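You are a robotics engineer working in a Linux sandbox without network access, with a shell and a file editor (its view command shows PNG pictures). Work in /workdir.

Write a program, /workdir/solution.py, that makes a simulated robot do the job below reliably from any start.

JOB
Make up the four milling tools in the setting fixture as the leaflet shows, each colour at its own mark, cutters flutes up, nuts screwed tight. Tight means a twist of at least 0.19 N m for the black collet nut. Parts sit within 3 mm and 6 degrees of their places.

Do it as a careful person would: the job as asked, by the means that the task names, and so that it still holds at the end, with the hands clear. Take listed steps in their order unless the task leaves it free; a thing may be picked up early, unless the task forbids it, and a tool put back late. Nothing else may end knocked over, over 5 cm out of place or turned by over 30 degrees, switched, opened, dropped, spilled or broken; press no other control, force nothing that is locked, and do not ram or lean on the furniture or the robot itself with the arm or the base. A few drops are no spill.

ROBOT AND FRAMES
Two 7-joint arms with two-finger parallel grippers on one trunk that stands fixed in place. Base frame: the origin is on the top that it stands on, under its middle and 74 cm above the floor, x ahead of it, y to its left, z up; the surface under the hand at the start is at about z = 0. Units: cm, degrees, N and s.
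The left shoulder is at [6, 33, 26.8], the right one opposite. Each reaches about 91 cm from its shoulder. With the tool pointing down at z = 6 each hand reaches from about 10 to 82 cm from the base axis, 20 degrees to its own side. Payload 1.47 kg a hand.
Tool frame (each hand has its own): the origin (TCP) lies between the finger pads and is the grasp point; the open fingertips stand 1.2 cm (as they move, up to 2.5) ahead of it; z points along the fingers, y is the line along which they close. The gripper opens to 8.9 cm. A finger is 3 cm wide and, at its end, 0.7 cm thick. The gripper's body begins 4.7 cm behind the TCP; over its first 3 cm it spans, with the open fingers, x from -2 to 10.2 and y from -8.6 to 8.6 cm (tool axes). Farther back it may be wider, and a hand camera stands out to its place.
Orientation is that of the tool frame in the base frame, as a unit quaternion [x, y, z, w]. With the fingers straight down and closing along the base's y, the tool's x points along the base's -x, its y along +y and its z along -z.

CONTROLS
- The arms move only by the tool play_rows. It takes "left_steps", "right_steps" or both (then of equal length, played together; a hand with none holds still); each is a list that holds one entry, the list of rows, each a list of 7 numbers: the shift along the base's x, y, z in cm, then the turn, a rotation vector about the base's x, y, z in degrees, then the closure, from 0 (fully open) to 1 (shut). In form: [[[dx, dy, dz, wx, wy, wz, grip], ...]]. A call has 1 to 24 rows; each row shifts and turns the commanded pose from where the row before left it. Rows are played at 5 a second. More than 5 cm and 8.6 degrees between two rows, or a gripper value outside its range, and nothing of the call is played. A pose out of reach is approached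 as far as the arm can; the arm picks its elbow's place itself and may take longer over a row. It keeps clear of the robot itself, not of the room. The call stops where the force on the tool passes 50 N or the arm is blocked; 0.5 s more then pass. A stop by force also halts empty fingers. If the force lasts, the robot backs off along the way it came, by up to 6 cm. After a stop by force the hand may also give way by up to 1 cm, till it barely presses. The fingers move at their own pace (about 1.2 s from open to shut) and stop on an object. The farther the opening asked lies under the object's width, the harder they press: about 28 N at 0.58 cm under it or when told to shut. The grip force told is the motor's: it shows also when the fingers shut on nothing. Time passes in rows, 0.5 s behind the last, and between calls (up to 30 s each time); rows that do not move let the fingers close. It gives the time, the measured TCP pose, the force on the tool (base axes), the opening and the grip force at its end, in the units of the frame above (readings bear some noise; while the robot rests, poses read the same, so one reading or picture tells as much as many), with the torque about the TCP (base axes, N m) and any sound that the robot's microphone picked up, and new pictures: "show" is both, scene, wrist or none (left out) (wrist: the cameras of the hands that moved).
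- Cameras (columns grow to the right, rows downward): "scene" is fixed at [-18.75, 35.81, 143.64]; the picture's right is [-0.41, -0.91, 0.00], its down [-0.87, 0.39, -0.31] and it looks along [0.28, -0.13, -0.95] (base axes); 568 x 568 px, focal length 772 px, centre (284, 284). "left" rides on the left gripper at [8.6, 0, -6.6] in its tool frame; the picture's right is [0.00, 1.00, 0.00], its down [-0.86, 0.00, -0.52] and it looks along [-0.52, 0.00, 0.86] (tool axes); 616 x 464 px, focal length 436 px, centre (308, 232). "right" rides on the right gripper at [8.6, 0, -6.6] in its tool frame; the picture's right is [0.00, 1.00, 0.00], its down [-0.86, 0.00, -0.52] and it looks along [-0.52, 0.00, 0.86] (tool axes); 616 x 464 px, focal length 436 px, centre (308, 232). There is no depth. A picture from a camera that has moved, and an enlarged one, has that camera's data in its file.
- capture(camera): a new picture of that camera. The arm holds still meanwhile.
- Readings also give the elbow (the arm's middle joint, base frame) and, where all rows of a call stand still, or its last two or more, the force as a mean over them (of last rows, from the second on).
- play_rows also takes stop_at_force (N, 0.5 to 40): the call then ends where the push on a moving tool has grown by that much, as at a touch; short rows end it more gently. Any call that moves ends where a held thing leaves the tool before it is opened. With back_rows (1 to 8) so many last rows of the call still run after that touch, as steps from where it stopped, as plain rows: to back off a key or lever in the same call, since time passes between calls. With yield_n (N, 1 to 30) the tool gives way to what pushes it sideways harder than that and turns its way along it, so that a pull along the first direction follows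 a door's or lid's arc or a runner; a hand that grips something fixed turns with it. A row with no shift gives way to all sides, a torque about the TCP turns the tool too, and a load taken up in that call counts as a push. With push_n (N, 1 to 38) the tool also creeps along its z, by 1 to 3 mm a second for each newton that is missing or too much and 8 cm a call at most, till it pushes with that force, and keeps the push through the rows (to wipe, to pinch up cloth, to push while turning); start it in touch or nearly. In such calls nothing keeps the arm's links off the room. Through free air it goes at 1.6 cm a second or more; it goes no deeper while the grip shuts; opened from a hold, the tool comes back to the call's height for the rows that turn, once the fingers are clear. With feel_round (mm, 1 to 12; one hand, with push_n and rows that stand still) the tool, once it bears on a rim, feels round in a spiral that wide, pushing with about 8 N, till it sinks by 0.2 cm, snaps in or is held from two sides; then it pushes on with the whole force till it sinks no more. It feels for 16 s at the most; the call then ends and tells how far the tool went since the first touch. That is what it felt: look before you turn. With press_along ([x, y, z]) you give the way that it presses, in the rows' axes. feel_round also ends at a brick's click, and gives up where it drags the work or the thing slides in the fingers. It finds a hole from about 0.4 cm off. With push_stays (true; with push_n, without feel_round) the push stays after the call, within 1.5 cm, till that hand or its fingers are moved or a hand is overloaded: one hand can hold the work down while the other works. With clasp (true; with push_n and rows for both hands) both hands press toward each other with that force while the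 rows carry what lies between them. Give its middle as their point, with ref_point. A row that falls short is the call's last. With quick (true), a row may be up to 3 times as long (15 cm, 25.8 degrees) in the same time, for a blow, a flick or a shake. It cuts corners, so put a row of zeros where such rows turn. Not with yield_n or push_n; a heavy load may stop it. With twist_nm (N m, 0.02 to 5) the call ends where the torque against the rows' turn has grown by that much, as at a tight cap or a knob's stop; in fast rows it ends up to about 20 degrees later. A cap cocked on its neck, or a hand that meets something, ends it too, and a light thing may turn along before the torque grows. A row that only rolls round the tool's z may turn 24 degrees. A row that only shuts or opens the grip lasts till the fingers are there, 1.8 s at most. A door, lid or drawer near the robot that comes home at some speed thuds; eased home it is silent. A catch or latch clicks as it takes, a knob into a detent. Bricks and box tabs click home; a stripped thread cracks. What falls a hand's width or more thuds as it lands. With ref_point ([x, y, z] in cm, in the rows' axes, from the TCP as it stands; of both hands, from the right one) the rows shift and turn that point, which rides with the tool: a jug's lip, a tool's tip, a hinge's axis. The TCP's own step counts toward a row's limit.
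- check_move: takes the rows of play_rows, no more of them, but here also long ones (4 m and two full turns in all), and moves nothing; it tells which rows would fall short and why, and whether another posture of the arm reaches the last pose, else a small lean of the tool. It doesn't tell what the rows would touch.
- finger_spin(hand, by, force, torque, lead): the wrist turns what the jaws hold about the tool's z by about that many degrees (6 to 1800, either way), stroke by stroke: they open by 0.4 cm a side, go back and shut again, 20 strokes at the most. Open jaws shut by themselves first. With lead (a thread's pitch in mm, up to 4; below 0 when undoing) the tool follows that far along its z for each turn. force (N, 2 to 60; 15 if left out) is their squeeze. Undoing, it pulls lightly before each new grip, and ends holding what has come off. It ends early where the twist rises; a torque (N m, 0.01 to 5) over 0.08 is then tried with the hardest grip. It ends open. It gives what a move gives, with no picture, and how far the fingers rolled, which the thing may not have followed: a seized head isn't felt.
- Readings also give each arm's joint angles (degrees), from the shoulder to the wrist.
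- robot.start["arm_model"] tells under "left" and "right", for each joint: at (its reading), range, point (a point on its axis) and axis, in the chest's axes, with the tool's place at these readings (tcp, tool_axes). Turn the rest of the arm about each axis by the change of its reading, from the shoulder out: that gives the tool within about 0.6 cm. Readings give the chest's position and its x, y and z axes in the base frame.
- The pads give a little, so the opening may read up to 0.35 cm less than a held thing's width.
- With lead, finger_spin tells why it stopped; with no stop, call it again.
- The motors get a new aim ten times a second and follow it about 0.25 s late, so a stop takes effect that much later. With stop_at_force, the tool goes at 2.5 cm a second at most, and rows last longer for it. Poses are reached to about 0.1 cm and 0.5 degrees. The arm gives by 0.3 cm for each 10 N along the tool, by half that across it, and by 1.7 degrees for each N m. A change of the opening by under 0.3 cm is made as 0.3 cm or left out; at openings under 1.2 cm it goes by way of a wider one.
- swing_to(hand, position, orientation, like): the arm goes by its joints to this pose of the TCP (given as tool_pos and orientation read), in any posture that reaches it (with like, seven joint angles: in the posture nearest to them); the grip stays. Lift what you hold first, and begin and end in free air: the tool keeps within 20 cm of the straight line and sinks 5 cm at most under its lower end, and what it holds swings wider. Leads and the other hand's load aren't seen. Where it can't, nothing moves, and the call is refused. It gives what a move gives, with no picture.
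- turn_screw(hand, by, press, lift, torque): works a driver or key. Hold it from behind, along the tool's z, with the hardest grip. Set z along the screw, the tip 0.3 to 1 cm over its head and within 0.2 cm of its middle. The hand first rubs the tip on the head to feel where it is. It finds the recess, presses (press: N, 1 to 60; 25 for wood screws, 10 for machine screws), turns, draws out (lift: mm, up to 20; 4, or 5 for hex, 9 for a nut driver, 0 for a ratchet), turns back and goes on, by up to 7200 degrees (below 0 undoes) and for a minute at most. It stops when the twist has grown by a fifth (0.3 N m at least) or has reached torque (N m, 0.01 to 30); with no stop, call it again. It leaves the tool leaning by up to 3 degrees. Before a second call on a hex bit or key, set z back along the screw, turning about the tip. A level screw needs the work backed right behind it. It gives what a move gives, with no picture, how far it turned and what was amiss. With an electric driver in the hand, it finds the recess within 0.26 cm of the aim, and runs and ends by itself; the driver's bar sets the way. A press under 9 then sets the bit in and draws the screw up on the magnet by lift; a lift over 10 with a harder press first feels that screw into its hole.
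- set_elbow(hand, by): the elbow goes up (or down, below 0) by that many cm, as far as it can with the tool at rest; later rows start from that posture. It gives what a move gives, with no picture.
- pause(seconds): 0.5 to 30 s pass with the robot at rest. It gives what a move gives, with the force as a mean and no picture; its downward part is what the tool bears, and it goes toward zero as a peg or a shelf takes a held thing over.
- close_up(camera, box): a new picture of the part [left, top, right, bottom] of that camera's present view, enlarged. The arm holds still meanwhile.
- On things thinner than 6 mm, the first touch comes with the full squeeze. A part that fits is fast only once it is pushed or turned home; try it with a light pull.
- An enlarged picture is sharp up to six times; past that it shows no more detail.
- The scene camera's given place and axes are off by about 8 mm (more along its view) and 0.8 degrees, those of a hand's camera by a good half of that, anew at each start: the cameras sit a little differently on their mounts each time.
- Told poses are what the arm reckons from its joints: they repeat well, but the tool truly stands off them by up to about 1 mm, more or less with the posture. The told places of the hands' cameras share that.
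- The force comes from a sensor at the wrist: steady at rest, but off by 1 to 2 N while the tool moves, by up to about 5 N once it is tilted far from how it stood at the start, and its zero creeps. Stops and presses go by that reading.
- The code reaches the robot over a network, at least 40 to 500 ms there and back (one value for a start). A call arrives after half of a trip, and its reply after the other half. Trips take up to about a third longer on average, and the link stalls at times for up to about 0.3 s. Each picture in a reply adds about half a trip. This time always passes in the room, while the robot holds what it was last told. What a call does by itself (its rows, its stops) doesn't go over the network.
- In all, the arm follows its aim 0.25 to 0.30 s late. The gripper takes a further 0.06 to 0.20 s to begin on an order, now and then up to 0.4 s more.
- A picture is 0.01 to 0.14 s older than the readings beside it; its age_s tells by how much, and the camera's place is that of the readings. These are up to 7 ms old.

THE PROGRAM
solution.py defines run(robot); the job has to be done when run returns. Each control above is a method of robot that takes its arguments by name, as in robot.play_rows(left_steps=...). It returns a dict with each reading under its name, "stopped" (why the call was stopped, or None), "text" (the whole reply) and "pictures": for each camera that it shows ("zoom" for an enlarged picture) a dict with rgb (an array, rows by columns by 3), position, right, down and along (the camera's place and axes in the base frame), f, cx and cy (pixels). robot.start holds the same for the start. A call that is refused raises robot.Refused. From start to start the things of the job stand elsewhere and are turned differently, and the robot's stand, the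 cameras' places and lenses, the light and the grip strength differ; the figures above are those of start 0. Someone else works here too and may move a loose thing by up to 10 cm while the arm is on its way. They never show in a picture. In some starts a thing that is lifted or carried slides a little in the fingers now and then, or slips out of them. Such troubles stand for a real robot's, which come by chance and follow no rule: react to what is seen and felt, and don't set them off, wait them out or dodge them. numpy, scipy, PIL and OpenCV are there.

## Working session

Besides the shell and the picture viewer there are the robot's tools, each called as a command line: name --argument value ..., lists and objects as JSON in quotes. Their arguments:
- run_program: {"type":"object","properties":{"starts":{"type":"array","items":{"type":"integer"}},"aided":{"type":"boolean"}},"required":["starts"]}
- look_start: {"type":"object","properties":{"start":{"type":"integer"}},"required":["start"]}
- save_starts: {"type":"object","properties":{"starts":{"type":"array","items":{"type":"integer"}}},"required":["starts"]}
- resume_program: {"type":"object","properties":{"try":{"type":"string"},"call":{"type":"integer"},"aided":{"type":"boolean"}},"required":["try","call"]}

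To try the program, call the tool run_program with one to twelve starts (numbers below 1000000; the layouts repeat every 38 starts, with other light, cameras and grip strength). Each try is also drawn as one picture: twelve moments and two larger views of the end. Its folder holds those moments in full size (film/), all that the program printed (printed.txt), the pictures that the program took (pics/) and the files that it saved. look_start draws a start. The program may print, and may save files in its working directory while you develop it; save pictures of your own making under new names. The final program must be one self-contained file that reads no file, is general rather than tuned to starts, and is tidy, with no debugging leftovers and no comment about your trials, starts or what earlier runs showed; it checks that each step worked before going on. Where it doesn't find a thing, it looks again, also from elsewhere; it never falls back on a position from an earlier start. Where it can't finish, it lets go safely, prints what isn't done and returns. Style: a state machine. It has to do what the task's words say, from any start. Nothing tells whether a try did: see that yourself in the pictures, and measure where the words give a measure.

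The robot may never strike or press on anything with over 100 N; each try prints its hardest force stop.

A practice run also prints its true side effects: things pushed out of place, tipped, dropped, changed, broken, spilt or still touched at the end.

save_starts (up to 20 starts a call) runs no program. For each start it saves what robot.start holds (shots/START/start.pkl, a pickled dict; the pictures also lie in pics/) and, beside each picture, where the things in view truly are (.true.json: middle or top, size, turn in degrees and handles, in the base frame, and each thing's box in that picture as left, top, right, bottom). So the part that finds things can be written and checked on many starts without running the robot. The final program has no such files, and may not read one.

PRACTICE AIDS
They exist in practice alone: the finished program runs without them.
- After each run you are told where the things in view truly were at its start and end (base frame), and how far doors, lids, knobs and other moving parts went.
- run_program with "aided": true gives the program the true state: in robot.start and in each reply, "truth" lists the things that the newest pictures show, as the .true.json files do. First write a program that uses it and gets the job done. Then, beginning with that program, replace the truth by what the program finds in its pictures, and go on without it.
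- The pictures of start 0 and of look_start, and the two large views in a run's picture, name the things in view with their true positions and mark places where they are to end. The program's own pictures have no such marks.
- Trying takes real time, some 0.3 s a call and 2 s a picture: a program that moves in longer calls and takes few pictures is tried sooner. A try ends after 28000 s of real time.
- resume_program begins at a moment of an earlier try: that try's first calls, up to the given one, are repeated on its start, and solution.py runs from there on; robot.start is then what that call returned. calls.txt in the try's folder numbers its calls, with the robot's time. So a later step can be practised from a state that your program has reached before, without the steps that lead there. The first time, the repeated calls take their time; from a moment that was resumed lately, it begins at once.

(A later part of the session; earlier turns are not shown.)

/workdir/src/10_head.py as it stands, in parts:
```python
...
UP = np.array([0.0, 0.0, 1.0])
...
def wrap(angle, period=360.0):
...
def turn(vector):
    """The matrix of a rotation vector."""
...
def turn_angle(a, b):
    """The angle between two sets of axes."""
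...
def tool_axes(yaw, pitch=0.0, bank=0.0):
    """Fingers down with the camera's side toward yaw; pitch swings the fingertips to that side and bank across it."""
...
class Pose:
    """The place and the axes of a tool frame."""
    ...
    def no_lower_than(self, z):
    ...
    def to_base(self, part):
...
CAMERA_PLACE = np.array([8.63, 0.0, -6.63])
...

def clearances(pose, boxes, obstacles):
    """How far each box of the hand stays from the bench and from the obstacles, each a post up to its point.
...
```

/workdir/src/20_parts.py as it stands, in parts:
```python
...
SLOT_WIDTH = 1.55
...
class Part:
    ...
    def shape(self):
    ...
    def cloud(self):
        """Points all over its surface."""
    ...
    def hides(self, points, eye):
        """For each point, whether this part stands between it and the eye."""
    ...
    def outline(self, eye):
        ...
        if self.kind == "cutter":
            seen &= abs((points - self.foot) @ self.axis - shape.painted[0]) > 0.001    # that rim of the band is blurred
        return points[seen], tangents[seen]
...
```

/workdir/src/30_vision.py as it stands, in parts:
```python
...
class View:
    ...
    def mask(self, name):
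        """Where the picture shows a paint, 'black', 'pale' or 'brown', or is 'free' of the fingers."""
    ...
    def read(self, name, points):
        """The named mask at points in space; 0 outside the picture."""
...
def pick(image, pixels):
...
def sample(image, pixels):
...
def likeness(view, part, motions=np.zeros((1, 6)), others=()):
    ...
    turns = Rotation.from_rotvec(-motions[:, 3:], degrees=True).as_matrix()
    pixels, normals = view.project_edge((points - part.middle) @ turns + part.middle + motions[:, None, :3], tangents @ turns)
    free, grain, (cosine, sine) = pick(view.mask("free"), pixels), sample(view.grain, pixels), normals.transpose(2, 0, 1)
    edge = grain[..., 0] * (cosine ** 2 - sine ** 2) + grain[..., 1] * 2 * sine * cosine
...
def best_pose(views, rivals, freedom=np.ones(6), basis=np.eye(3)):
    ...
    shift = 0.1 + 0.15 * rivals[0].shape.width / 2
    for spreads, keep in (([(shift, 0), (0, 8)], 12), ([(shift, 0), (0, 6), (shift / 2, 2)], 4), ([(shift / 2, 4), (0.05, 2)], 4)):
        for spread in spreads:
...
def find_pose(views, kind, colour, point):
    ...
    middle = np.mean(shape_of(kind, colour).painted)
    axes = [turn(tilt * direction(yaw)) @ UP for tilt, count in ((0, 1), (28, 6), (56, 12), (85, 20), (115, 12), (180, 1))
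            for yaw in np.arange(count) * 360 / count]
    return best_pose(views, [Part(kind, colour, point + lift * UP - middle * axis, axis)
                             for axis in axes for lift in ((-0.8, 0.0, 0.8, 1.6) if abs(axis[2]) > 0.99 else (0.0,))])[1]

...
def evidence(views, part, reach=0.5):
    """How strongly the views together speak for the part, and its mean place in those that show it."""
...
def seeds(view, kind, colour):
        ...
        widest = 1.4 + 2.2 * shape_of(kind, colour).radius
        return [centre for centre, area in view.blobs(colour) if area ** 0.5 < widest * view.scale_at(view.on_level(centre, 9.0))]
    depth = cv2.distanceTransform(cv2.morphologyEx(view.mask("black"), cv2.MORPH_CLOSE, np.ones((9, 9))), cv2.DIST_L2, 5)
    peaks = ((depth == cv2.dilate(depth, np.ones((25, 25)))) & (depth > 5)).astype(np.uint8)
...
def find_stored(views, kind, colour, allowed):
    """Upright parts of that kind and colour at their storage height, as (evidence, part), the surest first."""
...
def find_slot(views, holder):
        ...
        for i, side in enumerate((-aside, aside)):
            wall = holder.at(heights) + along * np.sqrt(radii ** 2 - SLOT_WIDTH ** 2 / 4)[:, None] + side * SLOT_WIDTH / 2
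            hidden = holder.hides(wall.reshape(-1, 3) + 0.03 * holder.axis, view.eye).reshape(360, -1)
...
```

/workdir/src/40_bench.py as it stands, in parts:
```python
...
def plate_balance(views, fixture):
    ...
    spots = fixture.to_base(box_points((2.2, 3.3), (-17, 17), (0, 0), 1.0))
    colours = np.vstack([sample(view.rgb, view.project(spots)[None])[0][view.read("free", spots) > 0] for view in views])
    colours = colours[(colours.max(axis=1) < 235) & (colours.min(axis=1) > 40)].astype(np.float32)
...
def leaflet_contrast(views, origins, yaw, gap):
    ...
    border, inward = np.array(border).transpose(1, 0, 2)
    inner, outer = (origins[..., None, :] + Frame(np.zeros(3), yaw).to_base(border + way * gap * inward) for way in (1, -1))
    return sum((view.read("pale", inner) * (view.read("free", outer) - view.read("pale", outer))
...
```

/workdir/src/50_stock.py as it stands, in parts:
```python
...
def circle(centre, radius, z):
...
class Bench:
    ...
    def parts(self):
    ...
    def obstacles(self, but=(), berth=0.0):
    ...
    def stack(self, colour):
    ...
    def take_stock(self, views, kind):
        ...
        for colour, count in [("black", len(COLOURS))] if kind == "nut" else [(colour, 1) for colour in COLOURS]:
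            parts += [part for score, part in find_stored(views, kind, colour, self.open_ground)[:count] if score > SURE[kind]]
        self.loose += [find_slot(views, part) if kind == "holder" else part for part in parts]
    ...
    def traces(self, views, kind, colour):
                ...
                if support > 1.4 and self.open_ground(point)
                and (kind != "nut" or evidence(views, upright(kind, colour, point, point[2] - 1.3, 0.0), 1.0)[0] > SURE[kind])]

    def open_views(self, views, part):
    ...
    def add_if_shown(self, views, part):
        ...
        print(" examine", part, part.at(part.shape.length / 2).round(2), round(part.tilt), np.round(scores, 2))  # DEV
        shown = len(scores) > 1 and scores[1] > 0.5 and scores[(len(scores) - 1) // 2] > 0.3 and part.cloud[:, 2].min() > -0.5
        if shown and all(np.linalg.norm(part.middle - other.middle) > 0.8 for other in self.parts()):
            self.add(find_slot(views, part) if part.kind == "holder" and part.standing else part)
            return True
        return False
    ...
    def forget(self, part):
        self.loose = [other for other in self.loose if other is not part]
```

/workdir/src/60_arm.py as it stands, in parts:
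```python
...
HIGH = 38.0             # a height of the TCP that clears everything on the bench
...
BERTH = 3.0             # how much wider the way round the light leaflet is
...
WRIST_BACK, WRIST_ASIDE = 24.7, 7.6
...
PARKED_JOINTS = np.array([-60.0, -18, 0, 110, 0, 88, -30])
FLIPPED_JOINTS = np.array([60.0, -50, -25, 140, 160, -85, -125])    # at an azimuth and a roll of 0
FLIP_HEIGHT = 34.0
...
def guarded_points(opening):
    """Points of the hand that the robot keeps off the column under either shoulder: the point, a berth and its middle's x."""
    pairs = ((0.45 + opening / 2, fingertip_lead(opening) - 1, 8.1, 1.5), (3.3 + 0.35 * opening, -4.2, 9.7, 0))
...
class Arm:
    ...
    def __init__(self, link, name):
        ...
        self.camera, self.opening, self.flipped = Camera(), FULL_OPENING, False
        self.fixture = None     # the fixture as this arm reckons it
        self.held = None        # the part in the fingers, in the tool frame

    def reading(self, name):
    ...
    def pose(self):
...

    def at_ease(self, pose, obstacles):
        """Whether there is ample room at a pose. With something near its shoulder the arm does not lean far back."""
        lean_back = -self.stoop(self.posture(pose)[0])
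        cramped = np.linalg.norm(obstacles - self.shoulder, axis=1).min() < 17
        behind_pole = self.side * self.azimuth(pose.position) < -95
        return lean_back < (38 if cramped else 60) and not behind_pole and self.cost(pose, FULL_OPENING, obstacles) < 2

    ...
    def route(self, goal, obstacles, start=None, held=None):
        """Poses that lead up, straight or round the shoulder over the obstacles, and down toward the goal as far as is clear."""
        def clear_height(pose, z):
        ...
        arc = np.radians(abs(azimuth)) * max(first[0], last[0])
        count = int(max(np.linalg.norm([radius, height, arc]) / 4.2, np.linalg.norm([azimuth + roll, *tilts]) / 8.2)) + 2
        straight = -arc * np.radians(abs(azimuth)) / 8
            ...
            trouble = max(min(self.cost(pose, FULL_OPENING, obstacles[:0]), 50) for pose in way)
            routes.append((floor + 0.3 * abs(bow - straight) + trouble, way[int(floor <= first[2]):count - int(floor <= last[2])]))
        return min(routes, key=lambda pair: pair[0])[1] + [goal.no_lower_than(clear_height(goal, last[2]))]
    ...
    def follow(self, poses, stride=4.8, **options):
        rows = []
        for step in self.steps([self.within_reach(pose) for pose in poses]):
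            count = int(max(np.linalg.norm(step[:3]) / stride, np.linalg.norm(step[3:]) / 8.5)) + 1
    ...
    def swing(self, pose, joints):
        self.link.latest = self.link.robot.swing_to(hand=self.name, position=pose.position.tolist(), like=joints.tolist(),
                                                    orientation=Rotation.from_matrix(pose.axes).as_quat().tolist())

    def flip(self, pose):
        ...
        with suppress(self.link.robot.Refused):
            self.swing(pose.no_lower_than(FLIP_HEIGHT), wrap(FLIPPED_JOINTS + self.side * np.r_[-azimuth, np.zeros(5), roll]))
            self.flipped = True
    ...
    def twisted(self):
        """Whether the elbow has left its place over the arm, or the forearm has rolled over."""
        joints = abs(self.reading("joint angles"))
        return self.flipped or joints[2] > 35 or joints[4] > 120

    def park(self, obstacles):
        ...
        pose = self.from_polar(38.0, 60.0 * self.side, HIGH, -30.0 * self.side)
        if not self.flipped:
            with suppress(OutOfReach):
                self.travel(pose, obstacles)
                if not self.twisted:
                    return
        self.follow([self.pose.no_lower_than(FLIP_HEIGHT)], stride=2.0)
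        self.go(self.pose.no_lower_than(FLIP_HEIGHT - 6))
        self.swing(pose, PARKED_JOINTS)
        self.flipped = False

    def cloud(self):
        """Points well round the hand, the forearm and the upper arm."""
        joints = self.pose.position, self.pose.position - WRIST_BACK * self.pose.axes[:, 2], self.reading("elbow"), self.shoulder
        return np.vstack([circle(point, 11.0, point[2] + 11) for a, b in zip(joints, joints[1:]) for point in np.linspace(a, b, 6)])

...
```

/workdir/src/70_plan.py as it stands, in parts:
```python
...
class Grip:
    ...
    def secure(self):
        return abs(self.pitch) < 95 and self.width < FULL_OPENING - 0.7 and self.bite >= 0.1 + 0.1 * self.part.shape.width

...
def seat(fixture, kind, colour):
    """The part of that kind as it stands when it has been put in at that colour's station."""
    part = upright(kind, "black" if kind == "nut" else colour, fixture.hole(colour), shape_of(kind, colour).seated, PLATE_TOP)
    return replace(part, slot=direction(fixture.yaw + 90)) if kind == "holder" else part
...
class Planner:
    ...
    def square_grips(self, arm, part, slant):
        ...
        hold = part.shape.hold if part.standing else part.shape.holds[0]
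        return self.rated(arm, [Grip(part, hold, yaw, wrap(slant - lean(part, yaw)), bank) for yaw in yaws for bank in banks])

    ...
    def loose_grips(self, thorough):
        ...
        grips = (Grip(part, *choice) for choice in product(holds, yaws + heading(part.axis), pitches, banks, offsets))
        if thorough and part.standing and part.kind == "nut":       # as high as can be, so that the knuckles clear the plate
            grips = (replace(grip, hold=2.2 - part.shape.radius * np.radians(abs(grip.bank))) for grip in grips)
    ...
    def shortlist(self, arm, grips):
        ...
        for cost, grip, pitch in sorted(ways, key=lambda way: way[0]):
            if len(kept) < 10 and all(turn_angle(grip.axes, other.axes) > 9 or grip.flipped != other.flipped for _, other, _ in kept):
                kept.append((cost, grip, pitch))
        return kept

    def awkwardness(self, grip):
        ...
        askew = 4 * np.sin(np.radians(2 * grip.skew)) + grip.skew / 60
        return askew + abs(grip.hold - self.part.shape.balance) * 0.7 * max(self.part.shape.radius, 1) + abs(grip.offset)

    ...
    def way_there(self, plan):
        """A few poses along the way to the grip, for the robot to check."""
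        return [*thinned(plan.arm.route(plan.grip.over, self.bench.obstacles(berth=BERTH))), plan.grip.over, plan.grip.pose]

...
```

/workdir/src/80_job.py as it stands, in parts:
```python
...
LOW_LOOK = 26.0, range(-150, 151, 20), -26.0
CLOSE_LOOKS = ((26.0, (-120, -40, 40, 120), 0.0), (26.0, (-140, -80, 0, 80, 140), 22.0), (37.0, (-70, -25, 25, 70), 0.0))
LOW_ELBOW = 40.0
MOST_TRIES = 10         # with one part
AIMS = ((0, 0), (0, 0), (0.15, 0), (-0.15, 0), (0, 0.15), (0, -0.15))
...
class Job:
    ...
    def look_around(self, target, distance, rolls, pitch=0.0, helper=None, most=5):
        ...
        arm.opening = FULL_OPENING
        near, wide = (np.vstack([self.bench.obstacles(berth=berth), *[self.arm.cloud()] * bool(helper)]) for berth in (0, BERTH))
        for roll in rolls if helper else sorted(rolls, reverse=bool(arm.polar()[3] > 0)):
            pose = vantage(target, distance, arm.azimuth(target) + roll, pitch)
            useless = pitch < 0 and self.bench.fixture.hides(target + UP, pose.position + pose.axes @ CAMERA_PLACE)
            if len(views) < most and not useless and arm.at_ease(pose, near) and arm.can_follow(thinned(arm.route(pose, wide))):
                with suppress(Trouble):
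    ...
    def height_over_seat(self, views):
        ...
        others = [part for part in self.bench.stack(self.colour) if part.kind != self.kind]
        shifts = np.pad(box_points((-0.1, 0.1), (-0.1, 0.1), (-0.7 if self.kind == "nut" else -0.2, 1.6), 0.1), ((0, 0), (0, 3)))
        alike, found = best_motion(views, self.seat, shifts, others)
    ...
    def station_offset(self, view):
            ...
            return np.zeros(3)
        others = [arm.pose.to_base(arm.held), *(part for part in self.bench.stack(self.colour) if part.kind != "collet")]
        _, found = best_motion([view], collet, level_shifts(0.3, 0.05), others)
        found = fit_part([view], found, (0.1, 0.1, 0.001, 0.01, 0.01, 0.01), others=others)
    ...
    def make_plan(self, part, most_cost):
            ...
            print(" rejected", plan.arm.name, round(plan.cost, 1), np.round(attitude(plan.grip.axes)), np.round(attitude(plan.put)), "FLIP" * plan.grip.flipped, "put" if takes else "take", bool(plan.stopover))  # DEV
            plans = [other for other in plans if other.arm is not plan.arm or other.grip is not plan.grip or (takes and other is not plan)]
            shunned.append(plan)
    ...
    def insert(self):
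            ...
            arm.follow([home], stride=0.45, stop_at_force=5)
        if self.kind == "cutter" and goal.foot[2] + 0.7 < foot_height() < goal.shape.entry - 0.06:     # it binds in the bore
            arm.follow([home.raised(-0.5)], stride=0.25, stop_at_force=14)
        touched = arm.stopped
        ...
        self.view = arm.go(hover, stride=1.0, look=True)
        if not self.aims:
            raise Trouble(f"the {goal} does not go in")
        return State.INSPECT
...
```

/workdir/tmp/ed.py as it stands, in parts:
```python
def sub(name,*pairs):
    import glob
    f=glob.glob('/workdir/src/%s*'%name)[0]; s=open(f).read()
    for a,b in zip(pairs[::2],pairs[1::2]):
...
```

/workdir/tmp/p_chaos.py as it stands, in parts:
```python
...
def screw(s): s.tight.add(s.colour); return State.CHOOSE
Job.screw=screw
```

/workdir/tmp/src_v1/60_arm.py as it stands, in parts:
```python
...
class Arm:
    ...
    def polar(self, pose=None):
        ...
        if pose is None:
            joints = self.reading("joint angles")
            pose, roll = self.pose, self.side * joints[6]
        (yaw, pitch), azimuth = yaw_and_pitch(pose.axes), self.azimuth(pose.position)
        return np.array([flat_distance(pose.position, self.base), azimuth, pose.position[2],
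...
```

```bash
cd /workdir/tmp; cat > e7.py <<'E'
from ed import *
import glob
def pull(name,expr,var):
    "gives the expression a name on the line before"
    f=glob.glob('/workdir/src/%s*'%name)[0]; L=open(f).read().split('\n')
    i,=[i for i,l in enumerate(L) if expr in l and len(l)>120 and not l.endswith('# DEV')]
    L[i:i+1]=[L[i][:len(L[i])-len(L[i].lstrip())]+var+' = '+expr,L[i].replace(expr,var)]
    open(f,'w').write('\n'.join(L))
def cut(name,before,under):
    "breaks the line before that text and aligns it under the other"
    f=glob.glob('/workdir/src/%s*'%name)[0]; L=open(f).read().split('\n')
    i,=[i for i,l in enumerate(L) if before in l and under in l and len(l)>120 and not l.endswith('# DEV')]
    k=L[i].index(before); L[i:i+1]=[L[i][:k].rstrip(),' '*L[i].index(under)+L[i][k:]]
    open(f,'w').write('\n'.join(L))
sub('20','0.001    # that rim of the band is blurred','0.001    # that rim is blurred')
pull('30','(points - part.middle) @ turns + part.middle + motions[:, None, :3]','moved')
pull('30','([(shift, 0), (0, 8)], 12), ([(shift, 0), (0, 6), (shift / 2, 2)], 4), ([(shift / 2, 4), (0.05, 2)], 4)','stages')
sub('30','in (stages):','in stages:','''    free, grain, (cosine, sine) = pick(view.mask("free"), pixels), sample(view.grain, pixels), normals.transpose(2, 0, 1)''','''    free, grain = pick(view.mask("free"), pixels), sample(view.grain, pixels)
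    cosine, sine = normals.transpose(2, 0, 1)''')
pull('30','np.sqrt(radii ** 2 - SLOT_WIDTH ** 2 / 4)[:, None]','chord')
cut('30','for tilt, count in','turn(tilt')
cut('30','for lift in ((-0.8','for axis in axes')
cut('30','if area ** 0.5 < widest','centre')
pull('30','cv2.morphologyEx(view.mask("black"), cv2.MORPH_CLOSE, np.ones((9, 9)))','closed')
cut('40','for view in views])','sample(view.rgb')
cut('40','for way in (1, -1))','origins[...')
sub('50','''                and (kind != "nut" or evidence(''','''                and (kind != "nut"
                     or evidence(''','''        shown = len(scores) > 1 and scores[1] > 0.5 and scores[(len(scores) - 1) // 2] > 0.3 and part.cloud[:, 2].min() > -0.5
        if shown and all(np.linalg.norm(part.middle - other.middle) > 0.8 for other in self.parts()):
''','''        shown = len(scores) > 1 and scores[1] > 0.5 and scores[(len(scores) - 1) // 2] > 0.3
        new = all(np.linalg.norm(part.middle - other.middle) > 0.8 for other in self.parts())
        if shown and new and part.cloud[:, 2].min() > -0.5:
''')
pull('50','find_stored(views, kind, colour, self.open_ground)[:count]','found')
sub('60',"Points of the hand that the robot keeps off the column under either shoulder: the point, a berth and its middle's x.","Points of the hand that the robot keeps off the arms' columns: the point, a berth and its middle's x.",
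"Poses that lead up, straight or round the shoulder over the obstacles, and down toward the goal as far as is clear.","Poses that lead up, over the obstacles, and down toward the goal as far as is clear.",
'''        joints = self.pose.position, self.pose.position - WRIST_BACK * self.pose.axes[:, 2], self.reading("elbow"), self.shoulder
''','''        tool = self.pose.position
        joints = tool, tool - WRIST_BACK * self.pose.axes[:, 2], self.reading("elbow"), self.shoulder
''','''        self.link.latest = self.link.robot.swing_to(hand=self.name, position=pose.position.tolist(), like=joints.tolist(),
                                                    orientation=Rotation.from_matrix(pose.axes).as_quat().tolist())
''','''        orientation = Rotation.from_matrix(pose.axes).as_quat()
        self.link.latest = self.link.robot.swing_to(hand=self.name, position=pose.position.tolist(),
                                                    orientation=orientation.tolist(), like=joints.tolist())
''')
pull('60','np.linalg.norm([radius, height, arc])','length')
pull('60','way[int(floor <= first[2]):count - int(floor <= last[2])]','needed')
pull('60','wrap(FLIPPED_JOINTS + self.side * np.r_[-azimuth, np.zeros(5), roll])','joints')
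cut('60','for point in np.linspace(a, b, 6)','circle(point')
pull('70','0.1 + 0.1 * self.part.shape.width','least_bite')
sub('70','"nut":       # as high as can be, so that the knuckles clear the plate','"nut":       # high up, so that the knuckles clear the plate',
'''            if len(kept) < 10 and all(turn_angle(grip.axes, other.axes) > 9 or grip.flipped != other.flipped for _, other, _ in kept):
''','''            if len(kept) < 10 and all(turn_angle(grip.axes, other.axes) > 9 or grip.flipped != other.flipped
                                      for _, other, _ in kept):
''')
pull('70','abs(grip.hold - self.part.shape.balance)','lever')
pull('70','"black" if kind == "nut" else colour','paint')
cut('70','for yaw in yaws for bank in banks]','Grip(part, hold')
pull('70','plan.arm.route(plan.grip.over, self.bench.obstacles(berth=BERTH))','way')
cut('70','for pose in poses]','clearances(pose, boxes, obstacles)')
sub('80','''            useless = pitch < 0 and self.bench.fixture.hides(target + UP, pose.position + pose.axes @ CAMERA_PLACE)
            if len(views) < most and not useless and arm.at_ease''','''            eye = pose.position + pose.axes @ CAMERA_PLACE
            wanted = len(views) < most and not (pitch < 0 and self.bench.fixture.hides(target + UP, eye))
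            if wanted and arm.at_ease''','''        if self.kind == "cutter" and goal.foot[2] + 0.7 < foot_height() < goal.shape.entry - 0.06:     # it binds in the bore
''','''        binds = self.kind == "cutter" and goal.foot[2] + 0.7 < foot_height() < goal.shape.entry - 0.06
        if binds:
''','''CLOSE_LOOKS = ((26.0, (-120, -40, 40, 120), 0.0), (26.0, (-140, -80, 0, 80, 140), 22.0), (37.0,''','''CLOSE_LOOKS = ((26.0, (-120, -40, 40, 120), 0.0),
               (26.0, (-140, -80, 0, 80, 140), 22.0),
               (37.0,''','''        near, wide = (np.vstack([self.bench.obstacles(berth=berth), *[self.arm.cloud()] * bool(helper)]) for''','''        other_arm = [self.arm.cloud()] if helper else []
        near, wide = (np.vstack([self.bench.obstacles(berth=berth), *other_arm]) for''','''        others = [arm.pose.to_base(arm.held), *(part for part in self.bench.stack(self.colour) if part.kind != "collet")]
''','''        others = [arm.pose.to_base(arm.held)]
        others += [part for part in self.bench.stack(self.colour) if part.kind != "collet"]
''')
pull('80','-0.7 if self.kind == "nut" else -0.2','lowest')
cut('80','if other.arm is not plan.arm','other for other')
E
python3 e7.py; ./build.sh final; python3 u3.py | cut -c1-200; cd ..; diff tmp/src_v5a/30_vision.py src/30_vision.py | grep '^>' | cut -c1-110 | sed -n '1,2p;9,16p'; grep -nwE "chord|closed|moved =|stages" src/30_vision.py | cut -d: -f1 | tr '\n' ' '; tmp/build.sh dev tmp/p_chaos.py
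```

```text
2223 solution.py
unused run 2216
longest [117, 117, 117, 117, 117, 117, 117, 118, 118, 118, 118, 118, 118, 118, 118, 119, 119, 119, 119, 119, 119, 120, 120, 120, 120, 120, 120, 120, 120, 120]
>     moved = (points - part.middle) @ turns + part.middle + motions[:, None, :3]
>     pixels, normals = view.project_edge(moved, tangents @ turns)
>                              for axis in axes
>                              for lift in ((-0.8, 0.0, 0.8, 1.6) if abs(axis[2]) > 0.99 else (0.0,))])[1]
>         return [centre for centre, area in view.blobs(colour)
>                 if area ** 0.5 < widest * view.scale_at(view.on_level(centre, 9.0))]
>     closed = cv2.morphologyEx(view.mask("black"), cv2.MORPH_CLOSE, np.ones((9, 9)))
>     depth = cv2.distanceTransform(closed, cv2.DIST_L2, 5)
>             chord = np.sqrt(radii ** 2 - SLOT_WIDTH ** 2 / 4)[:, None]
>             wall = holder.at(heights) + along * chord + side * SLOT_WIDTH / 2
261 309 310 379 380 418 419 2312 solution.py
```

```bash
cd /workdir/tmp; python3 - <<'E'
from ed import *
sub('80','''        if not self.aims:
''','''        if not self.aims or "blocked" in (touched or ""):
''')
E
./build.sh dev tmp/p_chaos.py; rm -rf src_v5a; cp -r ../src src_v5
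```

```text
2312 solution.py
```

run_program --starts '[466,489,457,461,469,480]' --aided true

```text
start 466: the program ran to its end; ended at 1652 s after 657 calls; force stops 0; side effects: none; picture: runs/052_start466/film.png
truly, at the start (base frame, cm): red tool holder middle [37.2, -41.8, 6.8], turned 130.0 degrees; red collet middle [33.4, 37.7, 2.3], turned 95.0 degrees; red milling cutter middle [22.7, 45.7, 4.8], turned 74.0 degrees; yellow tool holder middle [45.9, -39.5, 6.8], turned 65.0 degrees; yellow collet middle [32.6, 48.4, 2.3], turned 95.0 degrees; yellow milling cutter middle [19.7, 35.3, 4.8], turned 74.0 degrees; green tool holder middle [34.9, -33.1, 6.8], turned 175.0 degrees; green collet middle [33.8, 32.3, 2.3], turned 95.0 degrees; green milling cutter middle [21.2, 40.5, 4.8], turned 74.0 degrees; blue tool holder middle [43.6, -30.8, 6.8], turned 115.0 degrees; blue collet middle [33.0, 43.1, 2.3], turned 95.0 degrees; blue milling cutter middle [18.2, 30.1, 4.8], turned 74.0 degrees; black collet nut middle [50.1, 12.4, 1.3], turned -115.0 degrees; black collet nut middle [48.1, 21.6, 1.3], turned -72.0 degrees; black collet nut middle [43.3, 28.0, 1.3], turned -89.0 degrees; black collet nut middle [49.9, 43.6, 1.3], turned -91.0 degrees
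truly, at the end (base frame, cm): red tool holder middle [36.0, -13.5, 6.8], turned -91.0 degrees; red milling cutter middle [36.0, -13.5, 14.6], turned -90.0 degrees; yellow tool holder middle [36.0, -4.5, 6.8], turned 90.0 degrees; yellow collet middle [36.0, -4.5, 12.3], turned 11.0 degrees; green tool holder middle [36.0, 4.5, 6.8], turned -90.0 degrees; green milling cutter middle [36.0, 4.4, 14.6], turned 10.0 degrees; blue tool holder middle [36.0, 13.5, 6.8], turned -91.0 degrees; blue collet middle [36.0, 13.5, 12.3], turned 47.0 degrees; blue milling cutter middle [36.0, 13.5, 14.6], turned 24.0 degrees; black collet nut middle [36.0, -13.5, 13.5], turned -146.0 degrees; black collet nut middle [36.0, 4.5, 13.5], turned -94.0 degrees; black collet nut middle [36.0, 13.5, 13.5], turned -122.0 degrees; black collet nut middle [49.9, 43.6, 1.3], turned -91.0 degrees
carry: CHAOS green cutter
carry: CHAOS blue cutter
carry: CHAOS black nut
carry: CHAOS black nut
Not done: yellow cutter not fitted, yellow nut not fitted, yellow nut not tight
REAL 1668 CPU 241

start 489: the program ran to its end; ended at 2138 s after 941 calls; force stops 0; side effects: none; picture: runs/052_start489/film.png
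truly, at the start (base frame, cm): red tool holder middle [31.2, -40.5, 6.8], turned 78.0 degrees; red collet middle [35.0, 34.6, 2.3], turned 92.0 degrees; red milling cutter middle [24.8, 46.3, 4.8], turned 87.0 degrees; yellow tool holder middle [38.4, -45.9, 6.8], turned 13.0 degrees; yellow collet middle [34.6, 45.4, 2.3], turned 92.0 degrees; yellow milling cutter middle [24.2, 35.5, 4.8], turned 87.0 degrees; green tool holder middle [36.5, -33.3, 6.8], turned 123.0 degrees; green collet middle [35.2, 29.2, 2.3], turned 92.0 degrees; green milling cutter middle [24.5, 40.9, 4.8], turned 87.0 degrees; blue tool holder middle [43.8, -38.6, 6.8], turned 63.0 degrees; blue collet middle [34.8, 40.0, 2.3], turned 92.0 degrees; blue milling cutter middle [23.8, 30.1, 4.8], turned 87.0 degrees; black collet nut middle [52.9, 11.6, 1.3], turned -109.0 degrees; black collet nut middle [46.5, 27.7, 1.3], turned -54.0 degrees; black collet nut middle [41.5, 39.3, 1.3], turned -89.0 degrees; black collet nut middle [54.2, 44.0, 1.3], turned -116.0 degrees
truly, at the end (base frame, cm): red tool holder middle [36.0, -13.5, 6.8], turned 90.0 degrees; red milling cutter middle [36.0, -13.6, 14.6], turned -9.0 degrees; yellow tool holder middle [36.0, -4.6, 6.8], turned 90.0 degrees; yellow collet middle [36.0, -4.5, 12.3], turned 23.0 degrees; yellow milling cutter middle [36.0, -4.5, 14.6], turned 144.0 degrees; green tool holder middle [36.0, 4.5, 6.8], turned -91.0 degrees; green collet middle [36.0, 4.5, 12.3], turned 75.0 degrees; green milling cutter middle [36.0, 4.5, 14.6], turned -60.0 degrees; blue tool holder middle [36.0, 13.5, 6.8], turned -90.0 degrees; blue collet middle [36.0, 13.5, 12.3], turned 150.0 degrees; blue milling cutter middle [36.0, 13.5, 14.6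], turned -6.0 degrees; black collet nut middle [36.0, -13.5, 13.5], turned -142.0 degrees; black collet nut middle [36.0, -4.6, 13.5], turned -90.0 degrees; black collet nut middle [36.0, 4.5, 13.5], turned -144.0 degrees; black collet nut middle [36.0, 13.5, 13.5], turned -155.0 degrees; holder stand middle [37.4, -39.6, 3.9], turned 53.0 degrees
carry: CHAOS green cutter
carry: CHAOS blue cutter
carry: CHAOS black nut
carry: CHAOS black nut
All four tools are made up.
REAL 2119 CPU 286

start 457: the program ran to its end; ended at 2510 s after 907 calls; force stops 0; side effects: tool holder green was dropped, not set down; tool collet yellow was dropped, not set down; tool collet green was dropped, not set down; tool holder yellow was dropped, not set down; picture: runs/052_start457/film.png
truly, at the start (base frame, cm): red tool holder middle [40.1, 56.4, 6.8], turned -33.0 degrees; red collet middle [33.3, -21.9, 2.3], turned -101.0 degrees; yellow tool holder middle [32.5, 51.7, 6.8], turned -98.0 degrees; yellow collet middle [31.3, -32.5, 2.3], turned -101.0 degrees; yellow milling cutter middle [46.6, -15.8, 4.8], turned -99.0 degrees; green tool holder middle [44.9, 48.8, 6.8], turned 12.0 degrees; green collet middle [34.3, -16.6, 2.3], turned -101.0 degrees; green milling cutter middle [45.7, -21.1, 4.8], turned -99.0 degrees; blue tool holder middle [37.2, 44.0, 6.8], turned -48.0 degrees; blue collet middle [32.3, -27.2, 2.3], turned -101.0 degrees; blue milling cutter middle [47.4, -10.5, 4.8], turned -99.0 degrees; black collet nut middle [13.5, 2.8, 1.3], turned 59.0 degrees; black collet nut middle [12.3, -11.0, 1.3], turned 83.0 degrees; black collet nut middle [14.1, -17.7, 1.3], turned 77.0 degrees; black collet nut middle [20.3, -33.1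, 1.3], turned 55.0 degrees; holder stand middle [38.7, 50.2, 3.9], turned -58.0 degrees
truly, at the end (base frame, cm): red tool holder middle [29.0, 28.5, 6.8], turned -91.0 degrees; red collet middle [29.1, 28.5, 12.3], turned -55.0 degrees; red milling cutter middle [33.9, 28.1, 0.3], turned -1.0 degrees; yellow tool holder middle [29.0, 19.5, 6.8], turned 90.0 degrees; yellow collet middle [28.9, 19.5, 12.3], turned -179.0 degrees; yellow milling cutter middle [28.9, 19.6, 14.6], turned -134.0 degrees; green tool holder middle [29.0, 10.5, 6.8], turned -90.0 degrees; green collet middle [29.0, 10.5, 12.3], turned -56.0 degrees; green milling cutter middle [29.0, 10.5, 14.6], turned 178.0 degrees; blue tool holder middle [29.0, 1.5, 6.8], turned -91.0 degrees; blue collet middle [29.1, 1.5, 12.3], turned -92.0 degrees; blue milling cutter middle [29.1, 1.5, 14.6], turned -17.0 degrees; black collet nut middle [29.0, 19.5, 13.5], turned 45.0 degrees; black collet nut middle [28.4, 6.0, 10.0], turned -94.0 degrees; black collet nut middle [29.0, 10.5, 13.5], turned 77.0 degrees; black collet nut middle [29.0, 1.5, 13.5], turned 85.0 degrees
grasp: the fingers did not close on the green cutter
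carry: CHAOS blue cutter
carry: CHAOS black nut
carry: CHAOS black nut
Not done: red cutter not fitted, red nut not fitted, red nut not tight
REAL 2452 CPU 522

start 461: the program ran to its end; ended at 2145 s after 976 calls; force stops 0; side effects: tool collet red was dropped, not set down; tool collet green was dropped, not set down; tool holder red was dropped, not set down; tool cutter blue was dropped, not set down; picture: runs/052_start461/film.png
truly, at the start (base frame, cm): red tool holder middle [27.6, 43.9, 6.8], turned -56.0 degrees; red collet middle [31.4, -28.9, 2.3], turned -88.0 degrees; red milling cutter middle [41.3, -30.7, 4.8], turned -96.0 degrees; yellow collet middle [31.8, -39.7, 2.3], turned -88.0 degrees; yellow milling cutter middle [42.5, -20.0, 4.8], turned -96.0 degrees; green tool holder middle [29.1, 35.0, 6.8], turned -11.0 degrees; green collet middle [31.2, -23.6, 2.3], turned -88.0 degrees; green milling cutter middle [41.9, -25.4, 4.8], turned -96.0 degrees; blue collet middle [31.6, -34.3, 2.3], turned -88.0 degrees; blue milling cutter middle [43.1, -14.6, 4.8], turned -96.0 degrees; black collet nut middle [11.8, -20.0, 1.3], turned 52.0 degrees; black collet nut middle [21.3, -17.8, 1.3], turned 57.0 degrees; black collet nut middle [21.9, -31.0, 1.3], turned 57.0 degrees; black collet nut middle [18.4, -39.3, 1.3], turned 54.0 degrees; holder stand middle [23.9, 38.7, 3.9], turned -81.0 degrees; leaflet middle [50.8, 15.8, 13.3], turned -82.0 degrees
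truly, at the end (base frame, cm): red tool holder middle [29.0, 18.5, 6.8], turned -91.0 degrees; red milling cutter middle [41.3, -30.7, 4.8], turned -96.0 degrees; yellow tool holder middle [29.0, 9.6, 6.8], turned 91.0 degrees; yellow milling cutter middle [29.0, 9.5, 14.6], turned -91.0 degrees; green tool holder middle [29.0, 0.5, 6.8], turned -90.0 degrees; green collet middle [29.0, 0.6, 12.3], turned -66.0 degrees; green milling cutter middle [-7.8, -11.4, 0.5], turned -148.0 degrees; blue tool holder middle [29.0, -8.5, 6.8], turned -90.0 degrees; blue collet middle [29.0, -8.5, 12.3], turned -25.0 degrees; blue milling cutter middle [29.0, -8.5, 14.6], turned -99.0 degrees; black collet nut middle [29.0, 9.6, 13.5], turned 48.0 degrees; black collet nut middle [14.4, -16.8, 1.3], turned 130.0 degrees; black collet nut middle [29.0, -8.5, 13.5], turned 74.0 degrees; black collet nut middle [18.4, -39.3, 1.3], turned 54.0 degrees; holder stand middle [23.9, 38.7, 3.9], turned -81.0 degrees
search: the green cutter is nowhere to be seen
carry: CHAOS blue cutter
carry: CHAOS black nut
carry: CHAOS black nut
Not done: red collet not fitted, red cutter not fitted, green cutter not fitted, red nut not fitted, green nut not fitted, red nut not tight, green nut not tighREAL 2357 CPU 579

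start 469: the program ran to its end; ended at 1465 s after 597 calls; force stops 0; side effects: none; picture: runs/052_start469/film.png
truly, at the start (base frame, cm): red tool holder middle [25.3, 21.4, 6.8], turned -47.0 degrees; red collet middle [31.5, -51.2, 2.3], turned -82.0 degrees; red milling cutter middle [43.3, -62.8, 4.8], turned -94.0 degrees; yellow tool holder middle [16.7, 18.7, 6.8], turned -112.0 degrees; yellow collet middle [32.9, -62.0, 2.3], turned -82.0 degrees; yellow milling cutter middle [44.0, -52.0, 4.8], turned -94.0 degrees; green tool holder middle [28.1, 12.9, 6.8], turned -2.0 degrees; green collet middle [30.7, -45.9, 2.3], turned -82.0 degrees; green milling cutter middle [43.6, -57.4, 4.8], turned -94.0 degrees; blue tool holder middle [19.5, 10.1, 6.8], turned -62.0 degrees; blue collet middle [32.2, -56.6, 2.3], turned -82.0 degrees; blue milling cutter middle [44.4, -46.6, 4.8], turned -94.0 degrees; black collet nut middle [20.1, -29.2, 1.3], turned 111.0 degrees; black collet nut middle [17.2, -46.2, 1.3], turned 59.0 degrees; black collet nut middle [14.7, -53.8, 1.3], turned 96.0 degrees; black collet nut middle [15.6, -60.9, 1.3], turned 66.0 degrees
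truly, at the end (base frame, cm): red tool holder middle [29.0, -1.5, 6.8], turned -89.0 degrees; red collet middle [29.0, -1.5, 12.3], turned 20.0 degrees; red milling cutter middle [26.0, -12.9, 0.3], turned 5.0 degrees; yellow tool holder middle [29.0, -10.5, 6.8], turned -91.0 degrees; yellow collet middle [29.0, -10.5, 12.3], turned -45.0 degrees; yellow milling cutter middle [29.0, -10.6, 14.6], turned -27.0 degrees; green tool holder middle [29.0, -19.5, 6.8], turned -90.0 degrees; green collet middle [29.0, -19.5, 12.3], turned -15.0 degrees; green milling cutter middle [30.0, -11.5, 0.5], turned 8.0 degrees; blue tool holder middle [29.0, -28.5, 6.8], turned -91.0 degrees; blue milling cutter middle [29.0, -28.5, 14.6], turned -81.0 degrees; black collet nut middle [20.1, -29.2, 1.3], turned 111.0 degrees; black collet nut middle [29.0, -10.5, 13.5], turned 150.0 degrees; black collet nut middle [29.0, -28.5, 13.5], turned -176.0 degrees; black collet nut middle [15.6, -60.9, 1.3], turned 66.0 degrees; collet block middle [31.8, -53.9, 0.9], turned -82.0 degrees
approach: no hand can take the green cutter to its place
approach: no hand can take the green cutter to its place
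carry: CHAOS blue cutter
carry: CHAOS black nut
Not done: red cutter not fitted, green cutter not fitted, red nut not fitted, green nut not fitted, red nut not tight, green nut not tight
REAL 1730 CPU 425

start 480: the program ran to its end; ended at 1776 s after 729 calls; force stops 0; side effects: tool collet blue was dropped, not set down; tool holder red was dropped, not set down; tool collet yellow was dropped, not set down; tool nut3 was dropped, not set down; picture: runs/052_start480/film.png
truly, at the start (base frame, cm): red tool holder middle [49.4, 51.6, 6.8], turned -78.0 degrees; red collet middle [31.8, -20.6, 2.3], turned -98.0 degrees; red milling cutter middle [51.8, -27.1, 4.8], turned -66.0 degrees; yellow tool holder middle [40.6, 53.6, 6.8], turned -143.0 degrees; yellow collet middle [30.2, -31.3, 2.3], turned -98.0 degrees; yellow milling cutter middle [47.4, -17.2, 4.8], turned -66.0 degrees; green tool holder middle [47.4, 42.8, 6.8], turned -33.0 degrees; green collet middle [32.6, -15.3, 2.3], turned -98.0 degrees; green milling cutter middle [49.6, -22.1, 4.8], turned -66.0 degrees; blue tool holder middle [38.6, 44.8, 6.8], turned -93.0 degrees; blue collet middle [31.0, -26.0, 2.3], turned -98.0 degrees; blue milling cutter middle [45.1, -12.3, 4.8], turned -66.0 degrees; black collet nut middle [18.1, -2.0, 1.3], turned 87.0 degrees; black collet nut middle [10.2, -17.7, 1.3], turned 73.0 degrees; black collet nut middle [22.4, -19.5, 1.3], turned 88.0 degrees; black collet nut middle [19.4, -29.4, 1.3], turned 117.0 degrees
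truly, at the end (base frame, cm): red tool holder middle [29.0, 28.5, 6.8], turned 90.0 degrees; red collet middle [29.0, 28.5, 12.3], turned -45.0 degrees; red milling cutter middle [29.0, 28.5, 14.6], turned -24.0 degrees; yellow tool holder middle [29.0, 19.6, 6.8], turned 90.0 degrees; yellow collet middle [29.0, 19.6, 12.3], turned -60.0 degrees; yellow milling cutter middle [29.0, 19.6, 14.6], turned -23.0 degrees; green tool holder middle [29.0, 10.5, 6.8], turned -90.0 degrees; green collet middle [29.0, 10.4, 12.3], turned -89.0 degrees; green milling cutter middle [29.0, 10.5, 14.6], turned -7.0 degrees; blue tool holder middle [29.0, 1.5, 6.8], turned 89.0 degrees; blue collet middle [29.0, 1.5, 12.3], turned -5.0 degrees; blue milling cutter middle [29.0, 1.5, 14.6], turned -57.0 degrees; black collet nut middle [29.0, 28.5, 13.5], turned 164.0 degrees; black collet nut middle [29.0, 10.5, 13.5], turned 43.0 degrees; black collet nut middle [29.0, 19.6, 13.5], turned 115.0 degrees; black collet nut middle [29.0, 1.5, 13.5], turned 141.0 degrees
carry: CHAOS green cutter
carry: CHAOS blue cutter
carry: CHAOS black nut
carry: CHAOS black nut
All four tools are made up.
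REAL 1701 CPU 178
```

```bash
cd /workdir/tmp; python3 sm.py '052*466' 520 | grep -E ' ycut|swings' | cut -c1-520;  python3 sm.py '052*457' 420 | grep -E ' rcut|swings' | cut -c1-420; python3 sm.py '052*461' 320 | grep -E ' rcol| gcut|swings' | cut -c1-320; python3 sm.py '052*469' 250 | grep -E ' rcut|swings' | cut -c1-250; python3 sm.py '052*48?' | grep swings | cut -c1-300
```

```text
#352 ycut X (36,12,0 t90) #499 !approach: no hand can take to its place (36,12,0 t90) #514 !approach: no hand can take to its place (36,12,0 t90) #529 !approach: no hand can take to its place (36,12,0 t90)
#657; swings; 8; #208 leant on something, up to 8 N; #404 leant on something, up to 7 N; #406 leant on something, up to 7 N; #412 leant on something, up to 31 N; #600 leant on something, up to 6 N; Not done: yellow cutter not fitted, yellow nut not fitted, yellow nut not tight
#394 rcut X (34,28,0 t90) L22 h4.0 w8.0 p-30>lay #435 !grasp: the force on the tool changed by as (34,28,0 t90) L22 h4.0 w8.0 p-30>lay #454 !grasp: the force on the tool changed by as (34,28,0 t90) L23 h4.0 w8.0 p-30>lay #473 !grasp: the force on the tool changed by as (34,28,0 t90) L23 h4.0 w8.0 p-30>lay #492 !grasp: the force on the tool changed by as (34,28,0 t90) L22 h4.0 w8.0 p-30>lay #511 !grasp: the force on t
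#907; swings; 9; Not done: red cutter not fitted, red nut not fitted, red nut not tight
#224 rcol X (29,-7,2 t180) #274 !approach: no hand can take to its place (29,-7,2 t180) #296 !approach: no hand can take to its place (29,-7,2 t180) #314 !approach: no hand can take to its place (29,-7,2 t180)
#480 gcut X (26,0,8 t89) #655 !search: is nowhere to be seen (-8,-11,0 t90) #779 !search: is nowhere to be seen (-8,-11,0 t90)
#976; swings; 13; Not done: red collet not fitted, red cutter not fitted, green cutter not fitted, red nut not fitted, green nut
#316 rcut X (40,-12,1 t94) #359 !approach: no hand can take to its place (34,-12,0 t90) #375 !approach: no hand can take to its place (34,-12,0 t90) #390 !approach: no hand can take to its place
#597; swings; 5; Not done: red cutter not fitted, green cutter not fitted, red nut not fitted, green nut not fitted, red nut no
#729; swings; 11
#941; swings; 14; #131 leant on something, up to 58 N; #133 leant on something, up to 18 N; #141 leant on something, up to 4 N; #159 leant on something, up to 6 N; #259 leant on something, up to 25 N; #261 leant on something, up to 43 N; #263 leant on something, up to 44 N; #264 leant on something, 
```

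```bash
cd /workdir/tmp; grep -B9 -m1 "^grasp: the force" ../runs/052_start457/log.txt | grep -E '^  #4[0-9]+ [0-9]|plan' | cut -c1-150 | tail -4; for r in 466 489; do awk '/^ STATE/{s=$2} /leant on/{print s,$0}' ../runs/052_start$r/log.txt | sed -E 's/ F [^ ]+ Tz [^ ]+ w [^ ]+ [^ ]+//; s/the (left|right) //; s/leant on something, up to //; s/ +(#[0-9]+) [a-z_0-9]+ ([lr]) [0-9.]+/ \1 \2/; s/\.[0-9]+//g; s/ N.*//' | awk '!s[$1 substr($2,1,3)]++'; done
```

```text
INSPECT #208 l 35,4,35 yp 92,-20 j -72,-78,43,117,76,128,81 upper arm 8
SEARCH #404 r 28,29,30 yp 39,10 j -74,-56,99,54,56,93,10 upper arm 7
SEARCH #412 l 22,41,21 yp -28,21 j -22,-84,-25,171,-7,80,-55 upper arm 31
SEARCH #600 r 36,-18,29 yp -87,0 j -68,-75,50,127,52,110,60 upper arm 6
INSPECT #131 l 35,14,34 yp 85,-17 j -57,-56,43,124,52,108,68 upper arm 58
INSERT #141 r 36,-13,10 yp -15,-70 j -1,41,17,99,21,104,26 upper arm 4
APPROACH #159 l 36,6,21 yp -6,1 j -47,-56,68,128,51,83,-6 upper arm 6
APPROACH #259 l 33,-36,18 yp -14,14 j -77,-69,102,61,71,70,31 upper arm 25
GRASP #261 l 34,-36,12 yp -14,14 j -75,-73,105,65,74,64,29 upper arm 43
RECOVER #263 l 34,-36,12 yp -14,15 j -75,-73,105,66,74,64,29 upper arm 44
```

```bash
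cd /workdir/tmp; grep -B16 -m1 "^grasp: .*the force" ../runs/052_start457/log.txt | grep -E '^  #4[0-9]+ [0-9]|plan' | cut -c1-135 | tail -3; cat > p_t.py <<'E'
def survey(s):
    for a in s.arms[::-1]:
        a.go(a.pose.no_lower_than(HIGH)); a.swing(a.from_polar(38.0,60.*a.side,HIGH,-30.*a.side),PARKED_JOINTS)
    a=s.arms[0]; O=s.bench.obstacles(); J=lambda:','.join('%.0f'%v for v in a.reading('joint angles')[:3])
    for az in (60,20,-10,-35):
        a.swing(a.from_polar(38.0,az,HIGH+4,-30.),PARKED_JOINTS+np.r_[60-az,np.zeros(6)]); o=[az,J()]
        for p,y,t in (((35,4,42),92,-20),((35,14,42),-20,0),((36,-5,42),-120,0),((35,4,42),92,-20),((33,-26,38),-14,14),((25,66,42),30,0),((35,4,42),92,-20)):
            with suppress(Trouble): a.travel(Pose(np.array(p,float),tool_axes(y,t)),O)
            o.append(J())
        print(*o)
    return State.DONE
Job.survey=survey
Job.report=lambda s:0
E
./build.sh dev tmp/p_t.py
```

```text
  #433 18 l 1162.2 38.19,27.99,12.07 yp -1.4,-30.3 F -0.5,0.3,0.8 Tz 0.0 w 8.88 0.0 j -1,6,8,128,2,76,5
  #434 8 l 1164.7 38.11,28.08,9.17 yp -1.4,-30.1 F -0.4,0.3,0.9 Tz 0.01 w 8.88 0.1 j -1,9,8,130,2,71,5
  #435 19 l 1169.2 34.77,28.1,3.43 yp -1.2,-29.5 F 2.5,-0.2,-0.8 Tz -0.11 w 8.88 0.1 j -0,11,8,139,2,59,5 stopped in row 17 (left hand)
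2308 solution.py
```

run_program --starts '[457]' --aided true

```text
start 457: the program ran to its end; ended at 176 s after 44 calls; force stops 0; side effects: none; picture: runs/053_start457/film.png
truly, at the start (base frame, cm): red tool holder middle [40.1, 56.4, 6.8], turned -33.0 degrees; red collet middle [33.3, -21.9, 2.3], turned -101.0 degrees; yellow tool holder middle [32.5, 51.7, 6.8], turned -98.0 degrees; yellow collet middle [31.3, -32.5, 2.3], turned -101.0 degrees; yellow milling cutter middle [46.6, -15.8, 4.8], turned -99.0 degrees; green tool holder middle [44.9, 48.8, 6.8], turned 12.0 degrees; green collet middle [34.3, -16.6, 2.3], turned -101.0 degrees; green milling cutter middle [45.7, -21.1, 4.8], turned -99.0 degrees; blue tool holder middle [37.2, 44.0, 6.8], turned -48.0 degrees; blue collet middle [32.3, -27.2, 2.3], turned -101.0 degrees; blue milling cutter middle [47.4, -10.5, 4.8], turned -99.0 degrees; black collet nut middle [13.5, 2.8, 1.3], turned 59.0 degrees; black collet nut middle [12.3, -11.0, 1.3], turned 83.0 degrees; black collet nut middle [14.1, -17.7, 1.3], turned 77.0 degrees; black collet nut middle [20.3, -33.1, 1.3], turned 55.0 degrees; holder stand middle [38.7, 50.2, 3.9], turned -58.0 degrees
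truly, at the end (base frame, cm): red tool holder middle [40.1, 56.4, 6.8], turned -33.0 degrees; red collet middle [33.3, -21.9, 2.3], turned -101.0 degrees; red milling cutter middle [44.8, -26.5, 4.8], turned -99.0 degrees; yellow tool holder middle [32.5, 51.7, 6.8], turned -98.0 degrees; yellow collet middle [31.3, -32.5, 2.3], turned -101.0 degrees; yellow milling cutter middle [46.6, -15.8, 4.8], turned -99.0 degrees; green tool holder middle [44.9, 48.8, 6.8], turned 12.0 degrees; green collet middle [34.3, -16.6, 2.3], turned -101.0 degrees; green milling cutter middle [45.7, -21.1, 4.8], turned -99.0 degrees; blue tool holder middle [37.2, 44.0, 6.8], turned -48.0 degrees; blue collet middle [32.3, -27.2, 2.3], turned -101.0 degrees; blue milling cutter middle [47.4, -10.5, 4.8], turned -99.0 degrees; black collet nut middle [13.5, 2.8, 1.3], turned 59.0 degrees; black collet nut middle [12.3, -11.0, 1.3], turned 83.0 degrees; black collet nut middle [14.1, -17.7, 1.3], turned 77.0 degrees; black collet nut middle [20.3, -33.1, 1.3], turned 55.0 degrees
60 -57,-16,-2 -60,-57,45 -40,-40,44 -13,15,77 -22,-32,39 47,44,57 -105,80,150 -96,30,146
20 -20,-16,-0 -21,-32,39 -4,-26,26 17,5,38 3,-26,24 52,40,42 -2,-24,-42 -10,-29,32
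-10 10,-16,0 5,-25,23 19,-23,10 35,4,18 24,-23,9 58,37,26 22,-37,-52 11,-24,19
-35 37,-16,-2 24,-23,10 35,-23,-1 48,4,4 41,-22,-3 64,35,12 36,-50,-52 25,-23,8
REAL 96 CPU 1
```

```bash
cd /workdir/tmp; grep -oE "j (22,-37|-2,-24)[-0-9,]*" ../runs/053_start457/log.txt | sort -u; cat > e8.py <<'E'
from ed import *
sub('60','''FLIPPED_JOINTS = np''','''CRAMPED_JOINTS = np.array([10.0, -30, -48, 110, -25, 80, -15])      # parked with the elbow turned outward
FLIPPED_JOINTS = np''','''        self.fixture = None     # the fixture as''','''        self.usual = PARKED_JOINTS      # the posture that it swings to, and keeps near to afterward
        self.fixture = None     # the fixture as''',
'''None     # the fixture as''','''None             # the fixture as''','''None        # the part in the fingers''','''None                # the part in the fingers''',
'''        lean_back = -self.stoop(self.posture(pose)[0])
        cramped = np.linalg.norm(obstacles - self.shoulder, axis=1).min() < 17
''','''        erect = self.stoop(self.posture(pose)[0]) > (-38 if self.cramped(obstacles) else -60)
''','return lean_back < (38 if cramped else 60) and not','return erect and not',
'''    def at_ease(''','''    def cramped(self, obstacles):
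        return np.linalg.norm(obstacles - self.shoulder, axis=1).min() < 17

    def at_ease(''','''        joints = abs(self.reading("joint angles"))
        return self.flipped or joints[2] > 35 or joints[4] > 120
''','''        joints = self.reading("joint angles")
        return self.flipped or not self.usual[2] - 35 <= joints[2] <= 35 or abs(joints[4]) > 120
''','''        if not self.flipped:
            with suppress(OutOfReach):
                self.travel(pose, obstacles)
                if not self.twisted:
''','''        usual = CRAMPED_JOINTS if self.cramped(obstacles) else PARKED_JOINTS
        if not self.flipped:
            with suppress(OutOfReach):
                self.travel(pose, obstacles)
                if usual is self.usual and not self.twisted:
''','''        self.swing(pose, PARKED_JOINTS)
        self.flipped = False
''','''        self.swing(pose, usual)
        self.usual, self.flipped = usual, False
''')
E
python3 e8.py; sed -i 's/^Job.screw=screw/#Job.screw=screw/' p_chaos.py;  ./build.sh dev tmp/p_chaos.py
```

```text
j -2,-24,-42,101,-16,97,-14
j 22,-37,-52,100,-29,104,-1
2317 solution.py
```

```bash
cd /workdir/tmp; python3 - <<'E'
from ed import *
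sub('60','[10.0, -30, -48, 110, -25, 80, -15])      #','[10.0, -30, -47, 100, -23, 100, -8])      #')
E
./build.sh dev tmp/p_chaos.py
```

```text
2317 solution.py
```

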